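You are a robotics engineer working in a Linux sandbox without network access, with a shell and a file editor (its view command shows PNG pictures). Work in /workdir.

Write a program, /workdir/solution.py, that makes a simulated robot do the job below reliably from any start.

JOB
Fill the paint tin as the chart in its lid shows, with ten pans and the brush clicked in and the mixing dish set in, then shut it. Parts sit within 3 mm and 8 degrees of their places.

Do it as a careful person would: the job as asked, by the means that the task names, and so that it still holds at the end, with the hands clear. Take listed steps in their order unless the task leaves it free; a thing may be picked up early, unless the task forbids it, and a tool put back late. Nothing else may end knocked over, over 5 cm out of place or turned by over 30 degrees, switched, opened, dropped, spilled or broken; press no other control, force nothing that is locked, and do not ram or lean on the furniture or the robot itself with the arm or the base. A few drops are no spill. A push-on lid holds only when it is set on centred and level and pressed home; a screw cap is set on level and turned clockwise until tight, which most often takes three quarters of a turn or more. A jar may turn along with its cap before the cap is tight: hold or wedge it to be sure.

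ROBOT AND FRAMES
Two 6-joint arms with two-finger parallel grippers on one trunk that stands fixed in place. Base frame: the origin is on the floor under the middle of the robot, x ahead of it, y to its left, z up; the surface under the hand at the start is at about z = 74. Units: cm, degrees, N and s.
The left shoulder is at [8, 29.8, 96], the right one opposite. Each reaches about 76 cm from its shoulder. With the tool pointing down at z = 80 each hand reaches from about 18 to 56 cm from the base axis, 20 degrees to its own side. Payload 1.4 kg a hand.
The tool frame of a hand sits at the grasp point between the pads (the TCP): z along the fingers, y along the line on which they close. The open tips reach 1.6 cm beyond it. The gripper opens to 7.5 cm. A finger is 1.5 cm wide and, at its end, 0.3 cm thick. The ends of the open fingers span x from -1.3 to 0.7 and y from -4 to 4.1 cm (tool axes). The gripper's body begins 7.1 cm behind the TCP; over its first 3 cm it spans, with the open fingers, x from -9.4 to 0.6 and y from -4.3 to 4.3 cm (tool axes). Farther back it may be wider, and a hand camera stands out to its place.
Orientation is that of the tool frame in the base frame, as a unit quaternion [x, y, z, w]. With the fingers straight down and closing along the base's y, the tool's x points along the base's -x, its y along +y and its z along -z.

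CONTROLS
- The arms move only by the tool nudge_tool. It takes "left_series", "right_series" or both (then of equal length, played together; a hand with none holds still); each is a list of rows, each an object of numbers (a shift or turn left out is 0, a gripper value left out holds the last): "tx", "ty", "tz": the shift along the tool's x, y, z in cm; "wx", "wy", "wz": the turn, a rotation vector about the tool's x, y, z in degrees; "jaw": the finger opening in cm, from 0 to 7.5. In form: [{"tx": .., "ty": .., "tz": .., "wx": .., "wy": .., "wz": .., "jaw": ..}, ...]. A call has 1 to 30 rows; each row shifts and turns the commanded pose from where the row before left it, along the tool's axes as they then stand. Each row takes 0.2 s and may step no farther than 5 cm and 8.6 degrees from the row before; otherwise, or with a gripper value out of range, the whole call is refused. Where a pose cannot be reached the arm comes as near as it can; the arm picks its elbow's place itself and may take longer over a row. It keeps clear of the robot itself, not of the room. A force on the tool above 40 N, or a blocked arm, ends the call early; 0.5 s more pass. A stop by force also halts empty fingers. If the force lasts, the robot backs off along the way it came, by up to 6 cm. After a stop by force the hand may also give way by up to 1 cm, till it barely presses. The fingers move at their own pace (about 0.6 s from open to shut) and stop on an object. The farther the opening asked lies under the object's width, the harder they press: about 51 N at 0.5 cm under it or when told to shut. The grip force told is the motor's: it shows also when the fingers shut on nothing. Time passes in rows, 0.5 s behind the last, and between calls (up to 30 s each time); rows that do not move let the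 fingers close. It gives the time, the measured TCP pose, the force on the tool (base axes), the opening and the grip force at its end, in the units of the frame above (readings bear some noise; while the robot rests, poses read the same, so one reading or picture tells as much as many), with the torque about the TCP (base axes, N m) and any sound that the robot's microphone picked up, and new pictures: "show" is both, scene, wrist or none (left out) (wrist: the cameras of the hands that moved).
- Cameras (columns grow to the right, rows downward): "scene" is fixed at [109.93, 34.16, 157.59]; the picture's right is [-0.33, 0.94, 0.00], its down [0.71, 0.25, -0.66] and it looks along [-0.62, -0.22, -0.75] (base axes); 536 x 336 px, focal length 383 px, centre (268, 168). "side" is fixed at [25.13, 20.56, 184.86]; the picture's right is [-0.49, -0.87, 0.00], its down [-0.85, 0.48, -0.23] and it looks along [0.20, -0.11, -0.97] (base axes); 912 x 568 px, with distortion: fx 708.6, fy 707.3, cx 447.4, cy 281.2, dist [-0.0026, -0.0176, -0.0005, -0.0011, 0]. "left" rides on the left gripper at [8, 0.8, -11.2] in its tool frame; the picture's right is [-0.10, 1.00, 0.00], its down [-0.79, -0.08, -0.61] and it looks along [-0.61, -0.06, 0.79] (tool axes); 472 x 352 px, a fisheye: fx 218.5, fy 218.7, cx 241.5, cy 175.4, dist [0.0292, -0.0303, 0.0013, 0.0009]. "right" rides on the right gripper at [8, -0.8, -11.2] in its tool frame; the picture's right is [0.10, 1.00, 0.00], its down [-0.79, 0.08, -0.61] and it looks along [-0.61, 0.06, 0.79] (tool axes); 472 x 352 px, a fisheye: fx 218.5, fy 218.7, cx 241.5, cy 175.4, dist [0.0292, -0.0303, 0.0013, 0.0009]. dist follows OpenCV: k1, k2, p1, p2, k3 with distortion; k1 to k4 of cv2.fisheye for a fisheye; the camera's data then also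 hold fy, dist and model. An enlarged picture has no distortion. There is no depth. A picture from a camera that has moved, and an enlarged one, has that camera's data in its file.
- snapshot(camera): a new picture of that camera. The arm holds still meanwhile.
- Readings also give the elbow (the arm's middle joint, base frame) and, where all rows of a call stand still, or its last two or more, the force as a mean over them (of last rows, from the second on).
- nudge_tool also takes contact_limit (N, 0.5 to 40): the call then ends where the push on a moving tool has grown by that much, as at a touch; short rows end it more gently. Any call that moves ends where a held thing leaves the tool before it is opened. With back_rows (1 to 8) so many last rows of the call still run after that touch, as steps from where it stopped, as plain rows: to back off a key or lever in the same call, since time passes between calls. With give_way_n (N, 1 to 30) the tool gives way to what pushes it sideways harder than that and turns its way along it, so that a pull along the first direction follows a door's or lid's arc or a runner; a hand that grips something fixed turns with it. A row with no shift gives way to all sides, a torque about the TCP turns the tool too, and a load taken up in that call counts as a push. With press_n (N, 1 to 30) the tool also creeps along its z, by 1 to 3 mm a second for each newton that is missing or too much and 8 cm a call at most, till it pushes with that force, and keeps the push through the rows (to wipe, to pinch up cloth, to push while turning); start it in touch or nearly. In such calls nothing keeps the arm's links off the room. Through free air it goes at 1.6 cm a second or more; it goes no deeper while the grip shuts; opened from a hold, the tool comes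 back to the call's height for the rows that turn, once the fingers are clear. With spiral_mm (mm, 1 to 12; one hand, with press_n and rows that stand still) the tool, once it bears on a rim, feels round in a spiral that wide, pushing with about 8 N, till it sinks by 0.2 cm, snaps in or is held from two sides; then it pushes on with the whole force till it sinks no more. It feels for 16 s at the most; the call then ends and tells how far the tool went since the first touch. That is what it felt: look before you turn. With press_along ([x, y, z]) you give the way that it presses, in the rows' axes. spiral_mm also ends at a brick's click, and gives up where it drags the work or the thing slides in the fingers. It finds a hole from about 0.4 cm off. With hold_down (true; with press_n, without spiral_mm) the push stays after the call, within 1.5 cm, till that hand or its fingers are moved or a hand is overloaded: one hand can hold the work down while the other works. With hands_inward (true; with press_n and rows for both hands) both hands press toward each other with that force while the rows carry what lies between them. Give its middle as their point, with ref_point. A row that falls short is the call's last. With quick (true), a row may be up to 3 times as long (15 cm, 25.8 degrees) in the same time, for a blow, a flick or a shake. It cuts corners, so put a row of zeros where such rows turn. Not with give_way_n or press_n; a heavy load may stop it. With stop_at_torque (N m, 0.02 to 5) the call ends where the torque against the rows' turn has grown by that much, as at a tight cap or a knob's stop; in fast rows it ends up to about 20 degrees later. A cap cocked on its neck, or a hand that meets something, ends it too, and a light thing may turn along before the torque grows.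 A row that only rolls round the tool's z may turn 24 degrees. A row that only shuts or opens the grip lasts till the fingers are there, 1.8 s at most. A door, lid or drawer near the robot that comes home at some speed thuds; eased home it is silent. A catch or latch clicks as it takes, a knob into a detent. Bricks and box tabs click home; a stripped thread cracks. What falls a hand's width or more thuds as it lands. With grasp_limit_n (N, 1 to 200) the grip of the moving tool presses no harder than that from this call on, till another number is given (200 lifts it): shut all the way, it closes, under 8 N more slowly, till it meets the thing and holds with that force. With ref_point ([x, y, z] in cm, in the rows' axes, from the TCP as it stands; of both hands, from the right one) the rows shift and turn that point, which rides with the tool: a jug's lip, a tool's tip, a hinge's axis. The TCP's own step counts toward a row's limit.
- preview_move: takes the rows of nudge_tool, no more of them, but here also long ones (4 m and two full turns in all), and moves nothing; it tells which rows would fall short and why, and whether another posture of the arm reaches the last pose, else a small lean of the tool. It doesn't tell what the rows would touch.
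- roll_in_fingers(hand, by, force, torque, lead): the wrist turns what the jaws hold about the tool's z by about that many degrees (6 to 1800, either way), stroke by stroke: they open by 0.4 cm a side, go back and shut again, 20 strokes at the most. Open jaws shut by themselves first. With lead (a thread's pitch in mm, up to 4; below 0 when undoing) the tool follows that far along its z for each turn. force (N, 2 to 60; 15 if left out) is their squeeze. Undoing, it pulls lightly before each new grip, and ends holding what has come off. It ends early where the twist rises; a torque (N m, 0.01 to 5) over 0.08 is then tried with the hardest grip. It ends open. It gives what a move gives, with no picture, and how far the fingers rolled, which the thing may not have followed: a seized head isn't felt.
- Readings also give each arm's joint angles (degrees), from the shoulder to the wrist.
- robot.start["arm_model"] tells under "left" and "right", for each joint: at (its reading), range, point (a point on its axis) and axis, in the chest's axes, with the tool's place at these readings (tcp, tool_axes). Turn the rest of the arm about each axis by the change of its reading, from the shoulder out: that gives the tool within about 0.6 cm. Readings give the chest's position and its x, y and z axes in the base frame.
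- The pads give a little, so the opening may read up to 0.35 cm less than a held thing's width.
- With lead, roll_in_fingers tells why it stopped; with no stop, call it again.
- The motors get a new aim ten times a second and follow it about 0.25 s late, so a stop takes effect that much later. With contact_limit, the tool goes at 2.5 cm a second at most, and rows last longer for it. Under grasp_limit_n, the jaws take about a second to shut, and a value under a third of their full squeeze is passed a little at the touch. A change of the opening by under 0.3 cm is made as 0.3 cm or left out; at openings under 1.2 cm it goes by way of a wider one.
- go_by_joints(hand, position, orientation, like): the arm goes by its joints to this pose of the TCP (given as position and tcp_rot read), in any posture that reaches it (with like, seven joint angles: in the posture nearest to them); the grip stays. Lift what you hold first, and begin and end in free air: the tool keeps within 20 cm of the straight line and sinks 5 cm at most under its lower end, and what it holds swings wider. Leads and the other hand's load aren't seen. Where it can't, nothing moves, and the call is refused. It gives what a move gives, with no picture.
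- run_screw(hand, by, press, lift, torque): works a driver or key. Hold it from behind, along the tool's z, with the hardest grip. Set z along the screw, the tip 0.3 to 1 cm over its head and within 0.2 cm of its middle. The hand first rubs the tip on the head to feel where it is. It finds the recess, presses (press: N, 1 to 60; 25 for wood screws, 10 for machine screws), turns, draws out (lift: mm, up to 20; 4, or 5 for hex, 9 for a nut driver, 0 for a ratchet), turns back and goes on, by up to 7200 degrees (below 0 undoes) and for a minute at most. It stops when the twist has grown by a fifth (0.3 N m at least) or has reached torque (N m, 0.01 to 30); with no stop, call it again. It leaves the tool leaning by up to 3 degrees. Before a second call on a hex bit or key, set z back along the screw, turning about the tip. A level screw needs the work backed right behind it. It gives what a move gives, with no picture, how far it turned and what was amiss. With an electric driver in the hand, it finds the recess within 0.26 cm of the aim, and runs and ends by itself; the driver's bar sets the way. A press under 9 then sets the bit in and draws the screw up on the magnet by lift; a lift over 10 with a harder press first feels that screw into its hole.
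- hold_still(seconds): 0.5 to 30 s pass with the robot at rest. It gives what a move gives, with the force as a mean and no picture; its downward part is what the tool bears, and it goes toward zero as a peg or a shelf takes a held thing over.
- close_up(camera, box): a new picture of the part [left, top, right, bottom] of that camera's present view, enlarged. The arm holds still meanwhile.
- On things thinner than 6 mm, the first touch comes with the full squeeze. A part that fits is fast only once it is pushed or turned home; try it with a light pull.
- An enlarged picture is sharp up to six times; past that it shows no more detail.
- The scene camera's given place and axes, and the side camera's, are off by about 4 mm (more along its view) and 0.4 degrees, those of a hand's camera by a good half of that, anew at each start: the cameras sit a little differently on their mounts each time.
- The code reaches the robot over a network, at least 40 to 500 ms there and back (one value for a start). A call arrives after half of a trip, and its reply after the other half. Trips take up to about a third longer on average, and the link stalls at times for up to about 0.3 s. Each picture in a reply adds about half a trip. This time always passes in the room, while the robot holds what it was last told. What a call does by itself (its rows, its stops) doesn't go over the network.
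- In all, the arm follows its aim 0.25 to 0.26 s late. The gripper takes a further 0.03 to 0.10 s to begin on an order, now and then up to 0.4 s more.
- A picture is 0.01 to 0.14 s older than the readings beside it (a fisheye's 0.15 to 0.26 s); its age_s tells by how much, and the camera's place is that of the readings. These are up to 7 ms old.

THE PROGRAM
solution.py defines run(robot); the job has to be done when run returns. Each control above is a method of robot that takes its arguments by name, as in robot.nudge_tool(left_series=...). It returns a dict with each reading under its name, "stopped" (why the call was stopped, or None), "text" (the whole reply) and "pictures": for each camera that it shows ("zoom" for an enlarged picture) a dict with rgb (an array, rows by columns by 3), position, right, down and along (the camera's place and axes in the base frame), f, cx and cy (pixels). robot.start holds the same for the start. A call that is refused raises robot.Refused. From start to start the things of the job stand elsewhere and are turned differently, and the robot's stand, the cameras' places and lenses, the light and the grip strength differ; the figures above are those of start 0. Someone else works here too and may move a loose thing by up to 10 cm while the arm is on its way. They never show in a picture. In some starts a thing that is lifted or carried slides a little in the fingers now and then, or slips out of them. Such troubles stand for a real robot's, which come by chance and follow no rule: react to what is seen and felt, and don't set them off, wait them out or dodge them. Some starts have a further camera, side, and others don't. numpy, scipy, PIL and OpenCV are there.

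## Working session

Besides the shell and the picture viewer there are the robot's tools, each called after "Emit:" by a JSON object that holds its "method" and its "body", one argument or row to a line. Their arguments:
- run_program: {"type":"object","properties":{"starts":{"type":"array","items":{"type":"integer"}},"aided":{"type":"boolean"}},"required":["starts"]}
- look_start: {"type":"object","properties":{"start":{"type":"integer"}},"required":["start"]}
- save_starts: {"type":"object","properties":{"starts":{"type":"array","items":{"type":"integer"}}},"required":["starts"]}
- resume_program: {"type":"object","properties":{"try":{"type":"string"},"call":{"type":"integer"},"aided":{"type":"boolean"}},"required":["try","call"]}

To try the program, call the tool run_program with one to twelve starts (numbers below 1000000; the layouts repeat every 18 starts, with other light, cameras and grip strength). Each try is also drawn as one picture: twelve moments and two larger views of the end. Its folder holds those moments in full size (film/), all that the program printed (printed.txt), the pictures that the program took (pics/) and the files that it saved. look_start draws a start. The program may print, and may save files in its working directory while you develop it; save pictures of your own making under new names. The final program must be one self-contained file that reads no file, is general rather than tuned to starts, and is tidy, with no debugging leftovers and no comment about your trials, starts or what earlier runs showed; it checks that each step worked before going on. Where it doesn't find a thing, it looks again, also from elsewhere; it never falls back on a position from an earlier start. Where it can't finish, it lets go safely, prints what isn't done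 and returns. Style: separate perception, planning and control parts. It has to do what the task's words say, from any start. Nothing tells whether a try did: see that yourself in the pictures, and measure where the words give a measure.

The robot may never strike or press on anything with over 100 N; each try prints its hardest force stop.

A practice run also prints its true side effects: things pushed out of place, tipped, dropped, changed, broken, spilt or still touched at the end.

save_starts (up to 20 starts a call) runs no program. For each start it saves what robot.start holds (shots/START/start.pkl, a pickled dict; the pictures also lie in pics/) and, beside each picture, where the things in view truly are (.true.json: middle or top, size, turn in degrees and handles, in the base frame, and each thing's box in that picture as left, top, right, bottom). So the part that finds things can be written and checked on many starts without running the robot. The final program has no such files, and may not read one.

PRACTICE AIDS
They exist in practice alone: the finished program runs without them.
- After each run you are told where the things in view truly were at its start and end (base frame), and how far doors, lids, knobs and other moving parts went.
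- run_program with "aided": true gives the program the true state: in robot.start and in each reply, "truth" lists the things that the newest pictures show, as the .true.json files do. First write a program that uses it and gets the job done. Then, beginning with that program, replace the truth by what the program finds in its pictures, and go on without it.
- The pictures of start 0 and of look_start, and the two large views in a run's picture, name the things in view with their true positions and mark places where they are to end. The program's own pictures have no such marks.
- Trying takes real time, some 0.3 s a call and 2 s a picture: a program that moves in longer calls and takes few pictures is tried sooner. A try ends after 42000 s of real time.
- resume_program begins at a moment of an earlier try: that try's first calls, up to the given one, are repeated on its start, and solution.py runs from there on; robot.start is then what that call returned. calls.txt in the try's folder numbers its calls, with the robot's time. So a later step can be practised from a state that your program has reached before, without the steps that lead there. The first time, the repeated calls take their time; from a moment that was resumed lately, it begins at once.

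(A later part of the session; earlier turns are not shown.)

```bash
cd /workdir && cat src/e_parts.py src/f_refit.py src/g_scene.py
```

```text
# =============================================================================
# Perception: finding the parts and telling their colours
# =============================================================================

# Each paint's colour as a share of the white beside it.
PAINTS = {"yellow": (1.0, 0.85, 0.14), "orange": (1.0, 0.55, 0.14), "red": (0.86, 0.12, 0.17),
          "pink": (0.98, 0.46, 0.73), "purple": (0.5, 0.23, 0.71), "blue": (0.18, 0.36, 0.8),
          "teal": (0.08, 0.69, 0.72), "green": (0.26, 0.66, 0.15), "brown": (0.54, 0.3, 0.12),
          "black": (0.13, 0.13, 0.14), "grey": (0.62, 0.65, 0.68), "white": (1.0, 1.0, 0.98)}
GLARES = np.linspace(0.0, 0.75, 16)[:, None] ** 2


class Part:
    """A part as last seen. A pan whose paint is not in sight has the name "blank"."""

    def __init__(self, name, part_pose, share=1.0, half=None):
        self.name, self.pose, self.share = name, part_pose, share
        self.half = {"dish": DISH_HALF, "brush": BRUSH_HALF}.get(name, PAN_HALF) if half is None else half

    @property
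    def position(self):
        return self.pose[:3, 3]

    @property
    def corners(self):
        return apply(self.pose, box_corners(self.half))

    @property
    def upright(self):
        return self.pose[2, 2] > 0.62

    def at(self, part_pose):
        return Part(self.name, part_pose, self.share, self.half)

    def slid(self, eye, rise):
        """The part, moved along the line of sight from an eye until it is higher by so much."""
        ray = self.position - eye
        return self.at(pose(position=ray * rise / ray[2]) @ self.pose)

    def apart(self, place):
        """The level distance of the part's middle from a place."""
        return length((self.position - place)[:2])

    def distance(self, points):
        """How far points are from the part's box."""
        outside = np.abs(apply(inverse(self.pose), points)) - self.half
        return np.linalg.norm(np.maximum(outside, 0.0), axis=-1)


def colour_costs(colour):
    """How badly each paint explains a colour, allowing for shade and for glare that pales it."""
    costs = []
    for paint in PAINTS.values():
        options = np.sqrt((1.0 - GLARES) * np.square(paint) + GLARES)
        gains = options @ colour / np.sum(options ** 2, 1)
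        misses = np.linalg.norm(options * gains[:, None] - colour, axis=1)
        shades = np.log(gains + 1e-3) / np.where(gains < 1.0, 0.2, 0.1)
        costs.append(np.min((misses / 0.06) ** 2 + shades ** 2 + 2.5 * np.log1p(GLARES[:, 0] / 0.08)))
    return np.array(costs)


def face_points(half_x, half_y, z):
    x, y = np.meshgrid(np.linspace(-half_x, half_x, 5), np.linspace(-half_y, half_y, 7))
    return np.column_stack([x.ravel(), y.ravel(), np.full(x.size, z)])


def lighter_half(colours):
    return np.maximum(colours[np.argsort(colours.sum(1))[len(colours) // 2:]].mean(0), 1.0)


def paint_name(view, pan):
    """The name of the paint in a pan at this pose."""
    paint = np.median(view.colours(view.project(apply(pan, face_points(0.55, 1.1, 0.47)))), 0)
    rim = np.concatenate([np.linspace(a, b, 8) for a, b, _ in rectangle_sides([0, 0, 0.5], 0.9, 1.45, 0.2)])
    white = lighter_half(view.colours(view.project(apply(pan, rim))))
    return list(PAINTS)[int(np.argmin(colour_costs(paint / white)))]


def chart_costs(view, fit):
    """For each of CELLS, how badly each paint explains its patch in the lid; None if out of sight."""
    costs = []
    for x, y in CELLS:
        patch = fit.pose @ lid_frame(fit.extra[0]) @ shift(x, LID_Y + y, CHART_Z)
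        inside = apply(patch, face_points(0.55, 1.2, 0.0))
        beside = np.concatenate([apply(patch, face_points(0.6, 0.05, 0.0) + [0, end, 0]) for end in (-2.0, 2.0)])
        seen = view.in_sight(inside), view.in_sight(beside)
        if min(seen[0].mean(), seen[1].mean()) < 0.4:
            costs.append(None)
            continue
        colours, whites = (view.colours(view.project(points[keep])) for points, keep in zip((inside, beside), seen))
        costs.append(colour_costs(np.median(colours, 0) / lighter_half(whites)))
    return costs


def read_chart(view, fit):
    """The paint that the chart shows for each of CELLS; None if that is unclear."""
    costs = chart_costs(view, fit)
    if fit.share < 0.85 or fit.count < 270 or any(cost is None for cost in costs):
        return None
    cells, paints = linear_sum_assignment(costs)
    return [list(PAINTS)[i] for i in paints] if np.array(costs)[cells, paints].max() < 18 else None


def shows_chart(view, fit, chart):
    """Whether most patches in sight have the colours that they should have at this fit."""
    if chart is None:
        return True
    agree = [list(PAINTS)[int(cost.argmin())] == name
             for name, cost in zip(chart, chart_costs(view, fit)) if cost is not None]
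    return sum(agree) >= 0.5 * len(agree)


def paint_outlines(view, scale):
    """Corners of four-sided patches, as large as a pan's paint, that a white rim encloses."""
    white = cv2.GaussianBlur(view.rgb.min(axis=2), (0, 0), 0.7).astype(np.float32)
    size = int(0.8 * scale) | 1
    white /= cv2.blur(cv2.dilate(white, np.ones((size, size))), (size, size)) + 1.0
    rgb = cv2.GaussianBlur(view.rgb, (0, 0), 0.7).astype(np.float32)
    greyness = rgb.min(axis=2) / (rgb.max(axis=2) + 15.0)
    masks = [white < level for level in (0.35, 0.45, 0.55, 0.65, 0.73, 0.8, 0.87)]
    masks += [greyness < level for level in (0.35, 0.5, 0.65)]
    found = []
    for mask in masks:
        for contour in cv2.findContours(mask.astype(np.uint8), cv2.RETR_LIST, cv2.CHAIN_APPROX_SIMPLE)[0]:
            area = -cv2.contourArea(contour, oriented=True)
            if not 0.6 < area / scale ** 2 < 9.0:
                continue
            hull = cv2.convexHull(contour)
            if area < 0.88 * cv2.contourArea(hull) or len(hull) < 4:
                continue
            corners = cv2.approxPolyN(hull, 4).reshape(-1, 2).astype(np.float32)
            if (area > 0.88 * cv2.contourArea(corners) and view.shows(corners).all()
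                    and all(length(corners.mean(0) - c.mean(0)) > 0.1 * scale for c in found)):
                found.append(corners)
    return found


def poses_from_outline(view, corners):
    """The poses of a pan that put its paint's corners at these pixels."""
    rays = view.rays(corners)
    ahead = unit(rays.mean(0))
    across = unit(np.cross(view.pose[:3, 1], ahead))
    camera = pose(np.column_stack([across, np.cross(ahead, across), ahead]), view.position)
    rays = rays @ camera[:3, :3]
    flat = rays[:, :2] / rays[:, 2:]
    if cv2.contourArea(flat.astype(np.float32), oriented=True) > 0:
        flat = flat[::-1]
    model = np.array([[1, 1, 0], [-1, 1, 0], [-1, -1, 0], [1, -1, 0]]) * np.r_[PAINT_HALF, 0]
    poses = []
    for first in (0, 1):
        _, turns, shifts, _ = cv2.solvePnPGeneric(model, np.roll(flat, first, 0), np.eye(3), None,
                                                  flags=cv2.SOLVEPNP_IPPE)
        poses += [camera @ pose(cv2.Rodrigues(r)[0], t.ravel()) @ shift(z=-PAN_HALF[2])
                  for r, t in zip(turns, shifts) if np.isfinite(r).all()]
    return poses


def fit_block(view, model, guess, reaches=(0.15, 0.1, 0.06, 0.04, 0.03)):
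    return fit_edges([(view, model)], guess, [1, 1, 1, 15, 15, 15], reaches)


def at_height(view, part_pose, height):
    """Whether a part's distance suits a part that lies at about this height."""
    return abs(part_pose[2, 3] - height) < 1.0 + 0.09 * length(part_pose[:3, 3] - view.position)


def find_pans(view, near):
    """The pans whose paint shows in an enlarged picture of the surroundings of a point."""
    parts = []
    for corners in paint_outlines(view, view.scale_at(near)):
        fits = [fit_block(view, pan_edges, guess) for guess in poses_from_outline(view, corners)
                if abs(guess[2, 3] - near[2]) < 0.25 * length(near - view.position)]
        parts += [Part(paint_name(view, fit.pose), fit.pose, fit.share + 0.1 * (fit.pose[2, 2] - 1))
                  for fit in fits if fit.count > 60 and at_height(view, fit.pose, near[2])]
    return best_apart([part for part in parts if part.share > 0.55])


def best_apart(parts):
    """Of parts that claim the same place, the ones that fit best."""
    kept = []
    for part in sorted(parts, key=lambda part: -part.share):
        if all(part.apart(other.position) > 1.4 for other in kept):
            kept.append(part)
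    return kept


def patches(view, mask, height, least):
    """Middle, yaw of the short side and sizes of the patches of a mask, laid on a level plane."""
    found = []
    for contour in cv2.findContours(mask.astype(np.uint8), cv2.RETR_EXTERNAL, cv2.CHAIN_APPROX_SIMPLE)[0]:
        points = view.onto_plane(contour[:, 0], shift(z=height))[:, :2].astype(np.float32)
        if len(points) > 3 and cv2.contourArea(points) > least:
            middle, (a, b), yaw = cv2.minAreaRect(points)
            found.append((np.r_[middle, height], yaw if a < b else yaw + 90, min(a, b), max(a, b)))
    return found


def white_patches(view, near):
    white = cv2.GaussianBlur(view.rgb.min(axis=2), (0, 0), 1.5).astype(np.float32)
    ground, top = np.median(white[view.cover == 0]), np.percentile(white, 99.8)
    masks = [cv2.morphologyEx((white > ground + level * (top - ground)).astype(np.uint8), cv2.MORPH_OPEN,
                              np.ones((5, 5))) for level in (0.3, 0.6)]
    return [patch for mask in masks for patch in patches(view, mask, near[2] + 0.3, 1.2)]


COARSE = (0.7, 0.5, 0.35, 0.2, 0.1, 0.06, 0.04)


def dish_sights(view, dish):
    """The view for the dish's border, and with its light tones spread out for the wells."""
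    top = np.percentile(view.sample(view.whiteness, view.project(apply(dish, face_points(1.3, 4.0, 0.55)))), 85)
    light = view.in_channel((view.whiteness / max(top, 0.05) - 0.55) / 0.5)
    return [(view, dish_edges), (light, lambda eye, _: WELL_EDGES)]


def fit_dish(view, guess, spread=(1, 1, 1, 5, 5, 10), reaches=COARSE):
    border = fit_edges([(view, dish_edges)], guess, spread, reaches[:-2])
    return fit_edges(dish_sights(view, border.pose), border.pose, spread, (0.2, 0.12, 0.08, 0.05))


def find_dish(view, near):
    """The dish, as a list of one or none."""
    fits = [fit_dish(view, pose(turn([0, 0, yaw]), middle - 0.3 * UP))
            for middle, yaw, short, long in white_patches(view, near) if 7.0 < long < 11.0 and 2.0 < short < 5.5]
    return best_apart([Part("dish", fit.pose, fit.share) for fit in fits
                       if fit.share > 0.6 and fit.count > 90 and at_height(view, fit.pose, near[2])])[:1]


LIES = [spin(x=180), spin(y=90), spin(y=-90), spin(x=90), spin(x=-90)]


def find_toppled(view, near, known):
    """Pans that lie on a side or face down, among the white patches of a picture."""
    parts = []
    for middle, yaw, short, long in white_patches(view, near):
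        if long > 5.0 or any(part.distance(middle) < 0.7 for part in known):
            continue
        for lie, angle in itertools.product(LIES, (0, 90)):
            guess = pose(turn([0, 0, yaw + angle]), middle - 0.3 * UP) @ lie
            facing = unit(apply(inverse(guess), view.position))[2] > 0.2
            fit = fit_edges([(view, pan_edges if facing else pan_outline)], guess,
                            [0.7, 0.7, 0.7, 6, 6, 6], COARSE[1:])
            if fit.share > 0.7 and fit.count > 25 and at_height(view, fit.pose, near[2]):
                parts.append(Part(paint_name(view, fit.pose) if facing else "blank", fit.pose, fit.share))
    return best_apart(parts)


def brush_sights(view):
    """The view measured by the handle's red, the ferrule's gold and the hair's brown, each with its edges."""
    r, g, b = np.moveaxis(view.rgb.astype(np.float32), 2, 0)
    red = (r - 2.2 * g + 0.8 * np.minimum(b, g)) / (r + 20) / 0.6
    gold = (g - 0.5 * r - 0.8 * b) / (g + 30) / 0.25 + 0.3
    brown = 1.0 - b / (np.percentile(b, 85) + 10.0)
    return [(view.in_channel(red), handle_edges), (view.in_channel(gold), ferrule_edges),
            (view.in_channel(gold).uncovered(), ferrule_ends), (view.in_channel(brown), hair_edges)]


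def fit_brush(sights, guess, spread, reaches):
    return fit_edges(sights, guess, [*np.multiply(spread, [1, 1, 1, 1, 0.001, 1]), 0.05, 0.05], reaches, [0.0, 0.0])


def shows_ferrule(sights, brush):
    """Whether the handle's red gives way to gold where this pose of the brush has its ferrule."""
    red, gold = sights[0][0], sights[1][0]
    points = np.concatenate([apply(brush, np.outer(np.linspace(2.1, 3.2, 8), ALONG) + [x, 0, 0]) for x in (-0.2, 0, 0.2)])
    pixels = red.project(points)[red.in_sight(points)]
    return (len(pixels) > 7 and np.median(red.sample(red.whiteness, pixels)) < 0.4
            and np.percentile(gold.sample(gold.whiteness, pixels), 65) > 0.5)


def find_brush(view, near):
    """The brush, as a list of one or none."""
    sights = brush_sights(view)
    size = int(0.35 * view.scale_at(near)) | 1
    red = cv2.morphologyEx((sights[0][0].whiteness > 0.5).astype(np.uint8), cv2.MORPH_CLOSE, np.ones((size, size)))
    parts = []
    for middle, yaw, short, long in patches(view, red, near[2] + 0.4, 1.5):
        if 2.2 * short < long < 10.0 and short < 1.8:
            for flip, back in itertools.product((0, 180), (1.85 - long / 2, long / 2 - 5.2)):
                guess = pose(turn([0, 0, yaw + flip]), middle) @ shift(y=-back)
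                fit = fit_brush(sights, guess, [1.5, 1.5, 1.5, 3, 3, 8], (1.2, 0.9) + COARSE)
                if fit.share > 0.6 and shows_ferrule(sights, fit.pose) and at_height(view, fit.pose, near[2] + 0.4):
                    parts.append(Part("brush", fit.pose, fit.share))
    return sorted(parts, key=lambda part: -part.share)[:1]


def find_parts(view, near):
    """All the parts in an enlarged picture of the surroundings of a point."""
    parts = find_dish(view, near) + find_brush(view, near)
    parts += [pan for pan in find_pans(view, near) if all(part.distance(pan.position) > 0.3 for part in parts)]
    return parts + find_toppled(view, near, parts)


def find_spots(view):
    """Places on the table where something small stands out from its ground, the plainest first."""
    cell, span = 0.3, 45.0
    plane = shift(*view.position[:2], LYING_Z)
    image, seen = view.plan_view(plane, (-span, span), (-span, span), cell)
    lab = cv2.cvtColor(image, cv2.COLOR_RGB2LAB)
    ground = cv2.medianBlur(lab, 27).astype(np.float32)
    change = lab - ground
    change[..., 0] *= np.where(change[..., 0] > 0, 0.6, 0.3)
    strength = cv2.GaussianBlur(np.linalg.norm(change, axis=2), (0, 0), 1.5)
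    grain = cv2.medianBlur(np.minimum(10 * strength, 255).astype(np.uint8), 35) / 10
    strength *= cv2.erode(seen.astype(np.uint8), np.ones((5, 5))) / (1.5 + grain)
    peaks = (strength == cv2.dilate(strength, np.ones((13, 13)))) & (strength > 1.5)
    rows, columns = np.nonzero(peaks)
    order = np.argsort(-strength[peaks])
    places = np.column_stack([columns * cell - span, rows * cell - span, 0 * rows])[order]
    return list(zip(apply(plane, places), strength[peaks][order]))


def clutter(view, part):
    """How sharply the ground's colour changes round a part's place. Soft shadows count for little."""
    x, y, _ = part.half + [1.8, 1.3, 0.0]
    image, seen = view.plan_view(part.pose, (-x, x), (-y, y), 0.15)
    tones = np.log(cv2.medianBlur(image, 5) + np.float32(20.0))
    change = cv2.morphologyEx(tones, cv2.MORPH_GRADIENT, np.ones((3, 3))).max(axis=2)
    inner = cv2.erode(seen.astype(np.uint8), np.ones((7, 7))) > 0
    return float(change[inner].max()) if inner.mean() > 0.25 else np.inf
# =============================================================================
# Perception: measuring a known part anew, where it lies or in the fingers
# =============================================================================

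FINE = (0.15, 0.1, 0.06, 0.04, 0.03)


def fit_part(view, part, spread, reaches):
    """The fit of a part's edges, starting from where the part is taken to be."""
    if part.name == "dish":
        return fit_dish(view, part.pose, spread, reaches)
    if part.name == "brush":
        return fit_brush(brush_sights(view), part.pose, spread, reaches)
    facing = part.name != "blank" and unit(apply(inverse(part.pose), view.position))[2] > 0.1
    return fit_edges([(view, pan_edges if facing else pan_outline)], part.pose, spread, reaches)


def fit_held_pan(view, part, spread, reaches):
    shade = view.in_channel(((view.rgb.min(axis=2) + 8.0) / 255) ** 0.65)
    return fit_edges([(view, near_paint_edges), (shade, far_rim_edges)], part.pose, spread, reaches)


def fit_paint(view, part, spread, reaches):
    return fit_edges([(view, paint_edges)], part.pose, spread, reaches)


def refit_part(view, part, starts, spread, enough, fitter=fit_part):
    """The part as a view shows it, searched from a few starting poses; None if none fits."""
    best = None
    for start in starts:
        for reaches in (FINE, (0.5, 0.35, 0.25) + FINE):
            fit = fitter(view, part.at(part.pose @ start), spread, reaches)
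            if fit.count > 25 and (best is None or fit.share > best.share):
                best = fit
        if best is not None and best.share > enough + 0.25:
            break
    return Part(part.name, best.pose, best.share) if best is not None and best.share > enough else None


def refit_lying(view, part):
    starts = [shift()] + [shift(*(0.6 * sign * axis)) for axis in np.eye(3) for sign in (-1, 1)]
    return refit_part(view, part, starts, [1, 1, 1, 2 if part.name == "brush" else 4, 4, 5], 0.47)


def refit_brush_at_height(view, part):
    """The brush, where touch has told its height; one picture alone tells that badly."""
    return refit_part(view, part, [shift()], [0.15, 0.4, 1e-3, 2.5, 1, 1.5], 0.6)


def refit_held_brush(view, part):
    """The brush at its known depth in the fingers, unless another depth fits clearly better."""
    still = refit_brush_at_height(view, part)
    if still is not None and still.share > 0.85:
        return still
    others = [refit_brush_at_height(view, part.slid(view.position, rise)) for rise in (-0.9, -0.6, -0.3, 0.3, 0.6)]
    best = max(filter(None, others), key=lambda other: other.share, default=None)
    return best if still is None or best is not None and best.share > still.share + 0.1 else still


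def refit_held(view, part, anew):
    """A held part; it may have slid along the pads or turned about the line on which they close.

    Pans and the brush are best known from before, so their pose stays for as long as it fits.
    """
    still = refit_held_brush(view, part) if part.name == "brush" else None
    if still is not None:
        return still
    if part.name in ("dish", "brush"):
        spread = [0.1, 0.8, 0.4, 8, 1.5, 1.5]
        starts = [shift(y=y) @ spin(x=pitch) for y, pitch in ((0, 0), (0, 8), (0, -8), (0.8, 0), (-0.8, 0))]
        return refit_part(view, part, starts, spread, 0.45)
    bare = view.uncovered()
    still = fit_edges([(bare, near_paint_edges)], part.pose, [1e-3, 0.2, 1e-3, 0.2, 1e-2, 0.5], (0.2, 0.15, 0.1, 0.08))
    if still.share > 0.8 and not anew:
        return Part(part.name, still.pose, still.share)
    starts = [shift(), shift(z=-0.3), spin(y=15), spin(y=-15), shift(x=0.4), shift(x=-0.4), shift(z=-0.6)]
    return refit_part(bare, part, starts, [0.4, 0.1, 0.4, 1, 12, 1], 0.68, fit_held_pan)


def refit_seated(view, part):
    """A part in the tin, taken to lie at about its seat's height."""
    starts = [shift(x, y) for x, y in ((0, 0), (0.4, 0), (-0.4, 0), (0, 0.4), (0, -0.4))]
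    if part.name in ("dish", "brush"):
        return refit_part(view, part, starts, [0.5, 0.5, 0.02, 2, 2, 4], 0.4)
    found = refit_part(view, part, starts, [0.5, 0.5, 0.02, 2, 8, 4], 0.5, fit_paint)
    return found if found is not None and paint_name(view, found.pose) == part.name else None


def fit_fingers(view, tool, jaw):
    """Where the fingers are in a hand camera's picture, as a pose of the tool."""
    sights = [(view.uncovered(), lambda eye, _: finger_edges(jaw, eye))]
    starts = [shift()] + [shift(x, y) for x in (-0.4, 0.0, 0.4) for y in (-0.35, 0.0, 0.35)]
    return max((fit_edges(sights, tool @ start, [0.3, 0.3, 0.3, 0.01, 0.01, 0.01], (0.35, 0.25) + FINE[:-1])
                for start in starts), key=lambda fit: fit.share)
# =============================================================================
# Perception: what is known of the table
# =============================================================================


class Scene:
    """The tin, the loose parts and the parts already in the tin, as last seen."""

    def __init__(self):
        self.tin, self.raised, self.chart = None, 0.0, None
        self.loose, self.seated = [], set()
        self.fence, self.rest = None, None
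        self.failures, self.lost_at, self.searches = [], {}, collections.Counter()

    @property
    def seats(self):
        """Each part's pose in the tin, in the order of the leaflet: two rows, dish, brush."""
        seats = {}
        for row in (range(5), range(5, 10)):
            for i in sorted(row, key=lambda i: length(apply(self.tin, [*CELLS[i], 0])[:2])):
                seats[self.chart[i]] = shift(*CELLS[i], TIN_FLOOR + PAN_HALF[2])
        return {**seats, "dish": DISH_SEAT, "brush": BRUSH_SEAT}

    def with_tin(self, tin):
        other = copy.copy(self)
        other.tin = tin
        return other

    def get(self, name):
        return max((part for part in self.loose if part.name == name), key=lambda part: part.share, default=None)

    def stand_in(self, name, within=np.inf):
        """The toppled pan, its paint not in sight, that is most likely the one of this name; or None.

        With within, it has to lie so near to where that pan was lost.
        """
        def away(part):
            return part.apart(self.lost_at[name]) if name in self.lost_at else 100.0

        blanks = [part for part in self.loose if part.name == "blank" and name in self.chart and away(part) < within
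                  and part.position @ self.fence[0] < self.fence[1] + 5.0]
        return max(blanks, key=lambda part: part.share + 0.5 * (abs(part.pose[2, 2]) < 0.6) - away(part) / 20.0,
                   default=None)

    def missing(self):
        return [name for name in self.seats if name not in self.seated and self.get(name) is None]

    def forget(self, part):
        self.loose = [other for other in self.loose if other.name != part.name or other.apart(part.position) > 3.0]

    def seat(self, name):
        self.seated.add(name)
        self.loose = [part for part in self.loose if part.name != name or not self.on_tin(part.position, 1.0)]

    def in_seat(self, part):
        return part.name in self.seats and part.apart((self.tin @ self.seats[part.name])[:3, 3]) < 0.6

    def on_tin(self, place, margin):
        x, y, _ = apply(inverse(self.tin), place)
        return abs(x) < TIN_HALF[0] + margin and abs(y - TIN_HALF[1]) < 2 * TIN_HALF[1] + margin

    def absorb(self, parts, tin_too=False):
        """Take in newly seen parts; those on the tin only if asked, and never the chart's patches."""
        for part in parts:
            if self.on_tin(part.position, 0.0) and (not tin_too or part.name in (*self.seated, "blank")
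                                                    or part.share < 0.75 or self.is_patch(part)):
                continue
            if part.name == "blank" and any(other.name != "blank" and other.distance(part.position) < 1.5
                                            for other in self.loose):
                continue
            self.loose = [other for other in self.loose if other.apart(part.position) >
                          (5.0 if other.name == part.name != "blank" else 1.5 + (other.name == "blank"))]
            self.loose.append(part)

    def is_patch(self, part):
        if part.name not in self.chart:
            return False
        x, y = CELLS[self.chart.index(part.name)]
        return part.apart(apply(self.tin, [x, LID_Y + y, CHART_Z])) < 1.0 and part.share < 0.9

    def seated_parts(self):
        return [Part(name, self.tin @ seat) for name, seat in self.seats.items() if name in self.seated]

    def obstacles(self, part):
        """Boxes that the fingers have to keep clear of when they take a part."""
        boxes = [other for other in self.loose if other.name != "blank" and other.apart(part.position) > 1.0]
        for middle in (0.0, LID_Y):
            for a, b, _ in rectangle_sides([0, middle, TIN_RIM / 2], *(TIN_HALF - 0.15), 0.0):
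                half = np.abs(b - a) / 2 + [0.15, 0.15, TIN_RIM / 2]
                boxes.append(Part("wall", self.tin @ pose(position=(a + b) / 2), half=half))
        return [box for box in boxes + self.seated_parts() if box.distance(part.position) < 8.0]

    def set_fence(self):
        """Take the strip in which the parts lie as known ground; the leaflet stands beyond it."""
        points = np.concatenate([part.corners for part in self.loose if part.name in self.seats])[:, :2]
        middle, (a, b), angle = cv2.minAreaRect(points.astype(np.float32))
        normal = turn([0, 0, angle + 90 * (a > b)])[:, 0]
        normal *= np.sign(normal[:2] @ middle)
        self.fence = normal, float(np.max(points @ normal[:2])) + 1.5
```

```bash
cd /workdir && cat src/p_survey.py src/r_lid.py src/w_run.py
```

```text
# =============================================================================
# Control: looking for things
# =============================================================================

# Hand (0 left, 1 right), azimuth and tilt of the poses from which the table is surveyed.
STATIONS = [(0, 10, 17), (0, -25, 17), (1, -25, 17), (1, 10, 17), (0, 45, 17), (0, 80, 17), (0, 75, -8),
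            (0, 25, -8), (0, -25, -8), (1, -55, 17), (1, -25, -8), (1, 25, -8), (1, 50, 17), (1, 80, 4)]

# Ever finer surveys: the least strength of a spot, how often it may be looked at, the number of stations.
SURVEYS = [(5.0, 1, 5), (2.3, 2, len(STATIONS)), (1.6, 2, len(STATIONS))]


def visit_stations(hands, scene):
    """Go to each station in turn, and give the hand that is there."""
    for index, azimuth, tilt in STATIONS:
        hand = hands[index]
        hand.go(hand.station(azimuth, *((34, 103) if tilt > 0 else (26, 97)), tilt), scene.fence, jaw=7.5)
        yield hand


def sight_tin(hand, scene):
    """Look for the open tin anywhere before the hand. Gives the view and the tin's fit or None."""
    view = hand.look()
    ahead = view.position + 17.0 * unit(view.pose[:3, 2] * [1, 1, 0])
    rough = search_tin(view, shift(*(ahead[:2] - [0, 5.9]), TABLE_Z + 0.8), 24.0, np.arange(0, 360, 8), 0.5)
    view = hand.zoom(apply(rough, [0, 5.9, 0]), 16.0)
    fit = find_tin(view, rough, 8.0, scene.chart)
    dbg('tin', fit and (fit.share, fit.count, fit.pose[:3, 3], read_chart(view, fit)))
    return view, fit if fit is not None and abs(fit.pose[2, 3] - TABLE_Z) < 6.0 else None


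def survey_tin(hands, scene):
    """Find the open tin; if its chart is not known, read it until two views agree."""
    charts = []
    for first in visit_stations(hands, scene):
        for hand in itertools.chain([first], glances(hands, scene)):
            view, fit = sight_tin(hand, scene)
            if fit is None:
                break
            scene.tin, scene.raised = fit.pose, fit.extra[0]
            charts.append(read_chart(view, fit))
            scene.chart = scene.chart or (charts[-1] if charts[-1] in charts[:-1] else None)
            if scene.chart:
                return True
    return False


def see_tin(hand, scene, held=None):
    """Measure the tin anew from where the hand is. False if it is not in sight."""
    view = hand.look()
    if held is not None:
        cover_solid(view, apply(hand.tool, held.corners), 0.15)
    fit = track_tin(view, scene.tin, scene.raised, scene.chart)
    dbg('see tin', fit and (fit.share, fit.count, step_between(scene.tin, fit.pose), fit.extra))
    if fit is not None:
        scene.tin, scene.raised = fit.pose, fit.extra[0]
    return fit is not None


def examine(hand, scene, done, least, wanted, tin_too=False):
    """Look closely at the spots in view, the plainest first, until done() holds."""
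    checked = []
    for place, strength in find_spots(hand.look()):
        if done() or strength < least or len(checked) >= 14:
            break
        if (wanted(place) and (tin_too or not scene.on_tin(place, 1.0))
                and all(length(place - other) > 3.5 for other in checked)):
            checked.append(place)
            parts = find_parts(hand.zoom(place, 7.5), place)
            dbg('spot', place, strength, [(part.name, part.share) for part in parts])
            scene.absorb(parts, tin_too)
    return checked


def survey_parts(hands, scene, survey, done):
    """Search the table from station after station, until done() holds."""
    least, tries, stations = survey
    checked = []

    def wanted(place):
        in_reach = min(length((place - hand.kin.shoulder)[:2]) for hand in hands) < 73.0 and place[0] > 5.0
        return (in_reach and length((place - hand.tool[:3, 3])[:2]) < 42.0
                and all(part.distance(place) > 2.0 for part in scene.loose if part.name != "blank")
                and sum(length(place - other) < 2.5 for other in checked) < tries)

    for hand in itertools.islice(visit_stations(hands, scene), stations):
        checked += examine(hand, scene, done, least, wanted)
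        if done():
            break


def look_out(hand, place):
    """A pose from which the hand's camera overlooks the surroundings of a place."""
    offset = (place - hand.kin.shoulder)[:2]
    azimuth = heading(offset) * hand.outward
    radius = np.clip(length(offset) - 6.0, 22.0, 48.0)
    return hand.station(azimuth, radius, 93.0, np.interp(radius, (22.0, 48.0), (-5.0, 20.0)))


def search_near(hand, scene, name, place):
    """Look for a part round the place where it was lost, also on the tin."""
    for side in (0.0, 12.0, -12.0):
        hand.go(look_out(hand, place + side * unit(np.cross(UP, place - hand.kin.shoulder))), scene.fence, jaw=7.5)
        if length((place - scene.tin[:3, 3])[:2]) < 28.0:
            see_tin(hand, scene)
        for tin_too in (False, True):
            examine(hand, scene, lambda: scene.get(name) is not None, 2.0,
                    lambda spot: length((spot - place)[:2]) < 16.0 and scene.on_tin(spot, 1.0) == tin_too, tin_too)
        if scene.get(name) is not None:
            return True
    return False


def glances(hands, scene):
    """Overlook the tin from straight ahead, then from either side; gives the hand each time."""
    middle = apply(scene.tin, [0, 3.0, 0])
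    hand = nearest_hand(hands, middle)
    for side in (0.0, 10.0, -10.0):
        place = middle + side * unit(np.cross(UP, middle - hand.kin.shoulder))
        hand.go(shift(z=2.0) @ look_out(hand, place), scene.fence, jaw=7.5)
        yield hand


def look_round_tin(hands, scene):
    """Measure the tin anew, and take in what lies near it. False if it is nowhere to be found."""
    middle = apply(scene.tin, [0, 5.9, 0])
    hand = nearest_hand(hands, middle)
    hand.go(look_out(hand, middle), scene.fence, jaw=7.5)
    if not see_tin(hand, scene):
        return survey_tin(hands, scene)
    examine(hand, scene, lambda: False, 3.5, lambda spot: scene.on_tin(spot, 12.0)
            and all(part.distance(spot) > 2.0 for part in scene.loose))
    return True
# =============================================================================
# Control: shutting the lid
# =============================================================================

PINCH_OPENING, PIVOT_FORCE = 1.8, 6
CATCH = np.array([0.0, -4.8, LID_TOP])


def open_lid(scene):
    return scene.tin @ lid_frame(scene.raised)


def pinch_wall(hand, scene, pinch):
    """Take the lid or the base by its wall. False if that fails, or if the tin has moved meanwhile."""
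    def tray():
        return open_lid(scene) if pinch[1, 3] > TIN_HALF[1] else scene.tin

    planned = tray() @ pinch
    hand.go(shift(z=HOVER) @ planned, scene.fence, jaw=PINCH_OPENING)
    if not see_tin(hand, scene) or length((tray() @ pinch - planned)[:2, 3]) > 4.5:
        return False
    for height in (1.3,) + (0.03,) * 9:
        if not hand.land(shift(z=height) @ tray() @ pinch, 1.8) or not see_tin(hand, scene):
            break
        error = (inverse(tray()) @ hand.tool - pinch)[:3, 3]
        dbg('pinch', error)
        if error[2] < 0.1 and length(error[:2]) < 0.45:
            hand.grip(0.0)
            dbg('pinched', hand.jaw)
            if hand.jaw < 0.6:
                return True
            hand.grip(PINCH_OPENING)
    hand.rise(HOVER)
    return False


def move_tin(hands, scene, judge):
    """Draw the tin by its wall to where judge(scene) gives a lower cost."""
    if not look_round_tin(hands, scene):
        return
    plan = plan_drag([hand.kin for hand in hands], scene, judge)
    dbg('drag', plan and (plan[0], plan[1][:3, 3], step_between(scene.tin, plan[2])))
    if plan is None:
        return
    hand, pinch, goal = hands[plan[0]], plan[1], plan[2]
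    if pinch_wall(hand, scene, pinch):
        grip = inverse(scene.tin) @ hand.tool
        start = shift(z=0.4) @ scene.tin
        swing = turn([0, 0, wrap(heading(goal[:3, 0]) - heading(start[:3, 0]))])
        end = pose(swing @ start[:3, :3], [*goal[:2, 3], start[2, 3]])
        hand.follow([m @ grip for m in [start] + line_between(start, end, 0.6, 3.0)])
        hand.sink(0.6)
        scene.tin = hand.tool @ inverse(grip)
        hand.let_go(1.4)
        see_tin(hand, scene)


def stand_lid_up(hand, scene, swing):
    """Swing the lid up by its wall and let go of it."""
    if not pinch_wall(hand, scene, swing.pinches[0]):
        return
    see_tin(hand, scene)
    offset = pose(position=(inverse(open_lid(scene)) @ hand.tool - swing.pinches[0])[:3, 3])
    path = [scene.tin @ lid_frame(max(angle, scene.raised)) @ offset @ pinch
            for angle, pinch in zip(swing.angles, swing.pinches)]
    held = hand.follow(path[1:swing.firm])
    dbg('firm', step_between(path[swing.firm - 1], hand.tool), hand.jaw, hand.force, LIDNOW(hand))
    if held and swing.pivot:
        hand.grip(0.0, grasp_limit_n=PIVOT_FORCE)
        hand.follow(path[swing.firm:])
        dbg('swung', step_between(path[-1], hand.tool), hand.jaw, hand.force, LIDNOW(hand))
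    hand.grip(PINCH_OPENING, grasp_limit_n=FULL_GRIP)
    away = 2.2 * (scene.tin @ lid_frame(swing.angles[-1] - 15))[:3, 2]
    hand.follow(line_between(hand.tool, pose(position=away) @ hand.tool, 0.7))
    hand.rise(scene.tin[2, 3] + 19.0 - hand.tool[2, 3])
    dbg('left lid', LIDNOW(hand))


def push_lid_over(hands, scene):
    """Tip the standing lid onto the base with the shut fingers. Gives whether its catch clicked."""
    index, poses = plan_poke([hand.kin for hand in hands], scene, [push_path(x) for x in (0.0, -3.0, 3.0)])
    hand, path = hands[index], scene.tin @ poses
    hand.go(path[0], scene.fence, jaw=0.0)
    hand.clicked = False
    hand.follow([m for a, b in zip(path, path[1:]) for m in line_between(a, b, 1.0)])
    dbg('pushed', hand.force, LIDNOW(hand))
    hand.rise(HOVER + 5.0)
    return hand.clicked


def see_shut_tin(hand, scene, enlarged=False):
    """Measure the shut tin from where the hand is. False if it is not in sight."""
    view = hand.zoom(apply(scene.tin, [0, 0, LID_TOP]), 17.0) if enlarged else hand.look()
    fit = find_shut_tin(view, scene.tin)
    dbg('see shut', fit and (fit.share, fit.count, step_between(scene.tin, fit.pose)))
    if fit is not None:
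        scene.tin = fit.pose
    return fit is not None


def lid_state(hands, scene, looks):
    """Look whether the lid lies "open" or "down" on the base; if neither is seen, it is "standing"."""
    for hand in itertools.islice(glances(hands, scene), looks):
        if see_shut_tin(hand, scene, True):
            return "down"
        if see_tin(hand, scene):
            return "open"
    return "standing"


def shut_lid(hands, scene):
    """Stand the lid up, tip it over and press it home. Gives whether it was heard and seen to shut."""
    kins = [hand.kin for hand in hands]
    swings, pushes, presses, latched = 0, 0, 0, False
    while swings < 10 and pushes < 5 and presses < 4:
        state = lid_state(hands, scene, 3 if pushes else 1)
        dbg('LID', state, latched)
        if state == "down" and latched:
            return True
        if state == "down":
            presses += 1
            latched = poke(hands, scene, CATCH, lambda hand: see_shut_tin(hand, scene), 0.5)
        elif state == "standing":
            pushes += 1
            latched = push_lid_over(hands, scene)
        else:
            swings += 1
            if plan_swing(kins, scene)[0] > SWING_COST or swings % 3 == 0:
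                move_tin(hands, scene, lambda scene: plan_swing(kins, scene)[0])
            cost, index, swing = plan_swing(kins, scene)
            dbg('swing', cost, index, swing.pinches[0][:3, 3], swing.pivot, swing.angles[-1])
            if np.isfinite(cost):
                stand_lid_up(hands[index], scene, swing)
                scene.failures.append(scene.tin @ swing.poses[0])
    return False
# =============================================================================
# The job
# =============================================================================


def search_round_tin(hands, scene, name):
    look_round_tin(hands, scene)
    if scene.get(name) is None:
        search_near(nearest_hand(hands, scene.tin[:3, 3]), scene, name, scene.tin[:3, 3])


def look_closer(hands, scene, name):
    """Read the paint of the loose pans from close by, the spare ones first, until one has this name."""
    pans = [part for part in scene.loose if part.name in PAINTS and name in scene.chart]
    names = [part.name for part in pans] + list(scene.seated)
    for part in sorted(pans, key=lambda part: part.name in scene.chart and names.count(part.name) == 1):
        hand = best_hand(hands, scene, part)
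        if hover_over(hand, scene, part) is None and scene.get(name) is None:
            search_near(hand, scene, part.name, part.position)
        if scene.get(name) is not None:
            break


def find_part(hands, scene, name, or_stand_in=False):
    """The part of this name, sought ever more widely if it is not known; or None."""
    while scene.get(name) is None:
        made = scene.searches[name]
        stand_in = scene.stand_in(name, 12.0 if made < 3 else np.inf) if or_stand_in else None
        if stand_in is not None or made == 2 + len(SURVEYS):
            return stand_in
        scene.searches[name] += 1
        dbg('SEARCH', name, made)
        if made < 2:
            (search_round_tin, look_closer)[made](hands, scene, name)
        else:
            survey_parts(hands, scene, SURVEYS[made - 2], lambda: scene.get(name) is not None)
    return scene.get(name)


def fill_seat(hands, scene, name):
    """Keep at one part until it is in its seat, or is nowhere to be found."""
    kins = [hand.kin for hand in hands]
    for attempt in range(10):
        part = None if name in scene.seated else find_part(hands, scene, name, True)
        if part is None:
            return
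        dbg('PART', name, attempt, part.name, part.position)
        if seating_cost(kins, scene, name) > DETOUR_COST - 1.0:
            move_tin(hands, scene, lambda scene: filling_cost(kins, scene))
        place_part(hands, scene, part, name)


def check_seats(hands, scene):
    """Look over the filled tin. Parts that turn up elsewhere lose their seats; gives those seen nowhere."""
    doubtful = sorted(scene.seated)
    for hand in glances(hands, scene):
        if see_tin(hand, scene):
            doubtful = [name for name in doubtful if not is_seated(hand, scene, name)]
        dbg('CHECK', doubtful)
        if not doubtful:
            break
    unseen = []
    for name in doubtful:
        scene.seated.remove(name)
        part = find_part(hands, scene, name)
        if part is None or scene.in_seat(part):
            scene.seat(name)
            unseen += [name] * (part is None)
    return unseen


def guarded(step, hands, *arguments):
    """Run a step. If a move is refused or a measurement breaks down, let go and give None."""
    try:
        return step(hands, *arguments)
    except (hands[0].robot.Refused, ValueError, ArithmeticError, IndexError, cv2.error) as trouble:
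        dbg('TROUBLE', traceback.format_exc())
        print(f"The step {step.__name__} was broken off: {trouble}")
        for hand in hands:
            hand.free()
        return None


def take_stock(hands, scene):
    """Find the tin, its chart and the parts. False if there is nothing to work on."""
    for hand in reversed(hands):
        hand.calibrate()
    if not survey_tin(hands, scene):
        return False
    for survey in SURVEYS:
        survey_parts(hands, scene, survey, lambda: not scene.missing())
        if len(scene.missing()) <= 2:
            break
    if len(scene.missing()) == len(scene.seats):
        return False
    scene.set_fence()
    dbg('MISSING', scene.missing(), scene.fence)
    return True


def do_job(hands, scene):
    """Gives a list of what is not done."""
    if not any(guarded(take_stock, hands, scene) for _ in range(2)):
        return ["the open tin and its parts were not found"]
    for _ in range(3):
        for name in scene.seats:
            guarded(fill_seat, hands, scene, name)
        unseen = guarded(check_seats, hands, scene) or []
        undone = [f"{name} is not in its place" for name in scene.seats if name not in scene.seated]
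        dbg('FILLED', undone, unseen)
        if not undone:
            break
    else:
        return undone + ["the lid is left open"]
    if not any(guarded(shut_lid, hands, scene) for _ in range(2)):
        undone.append("the lid was not heard and seen to shut")
    return undone + [f"{name} was put in, but was not seen there in the end" for name in unseen]


def run(robot):
    hands, scene = make_hands(robot), Scene()
    undone = do_job(hands, scene)
    for hand in hands:
        hand.park(scene.fence)
    print("Not done: " + "; ".join(undone) + "." if undone else "The tin is filled and shut.")
```

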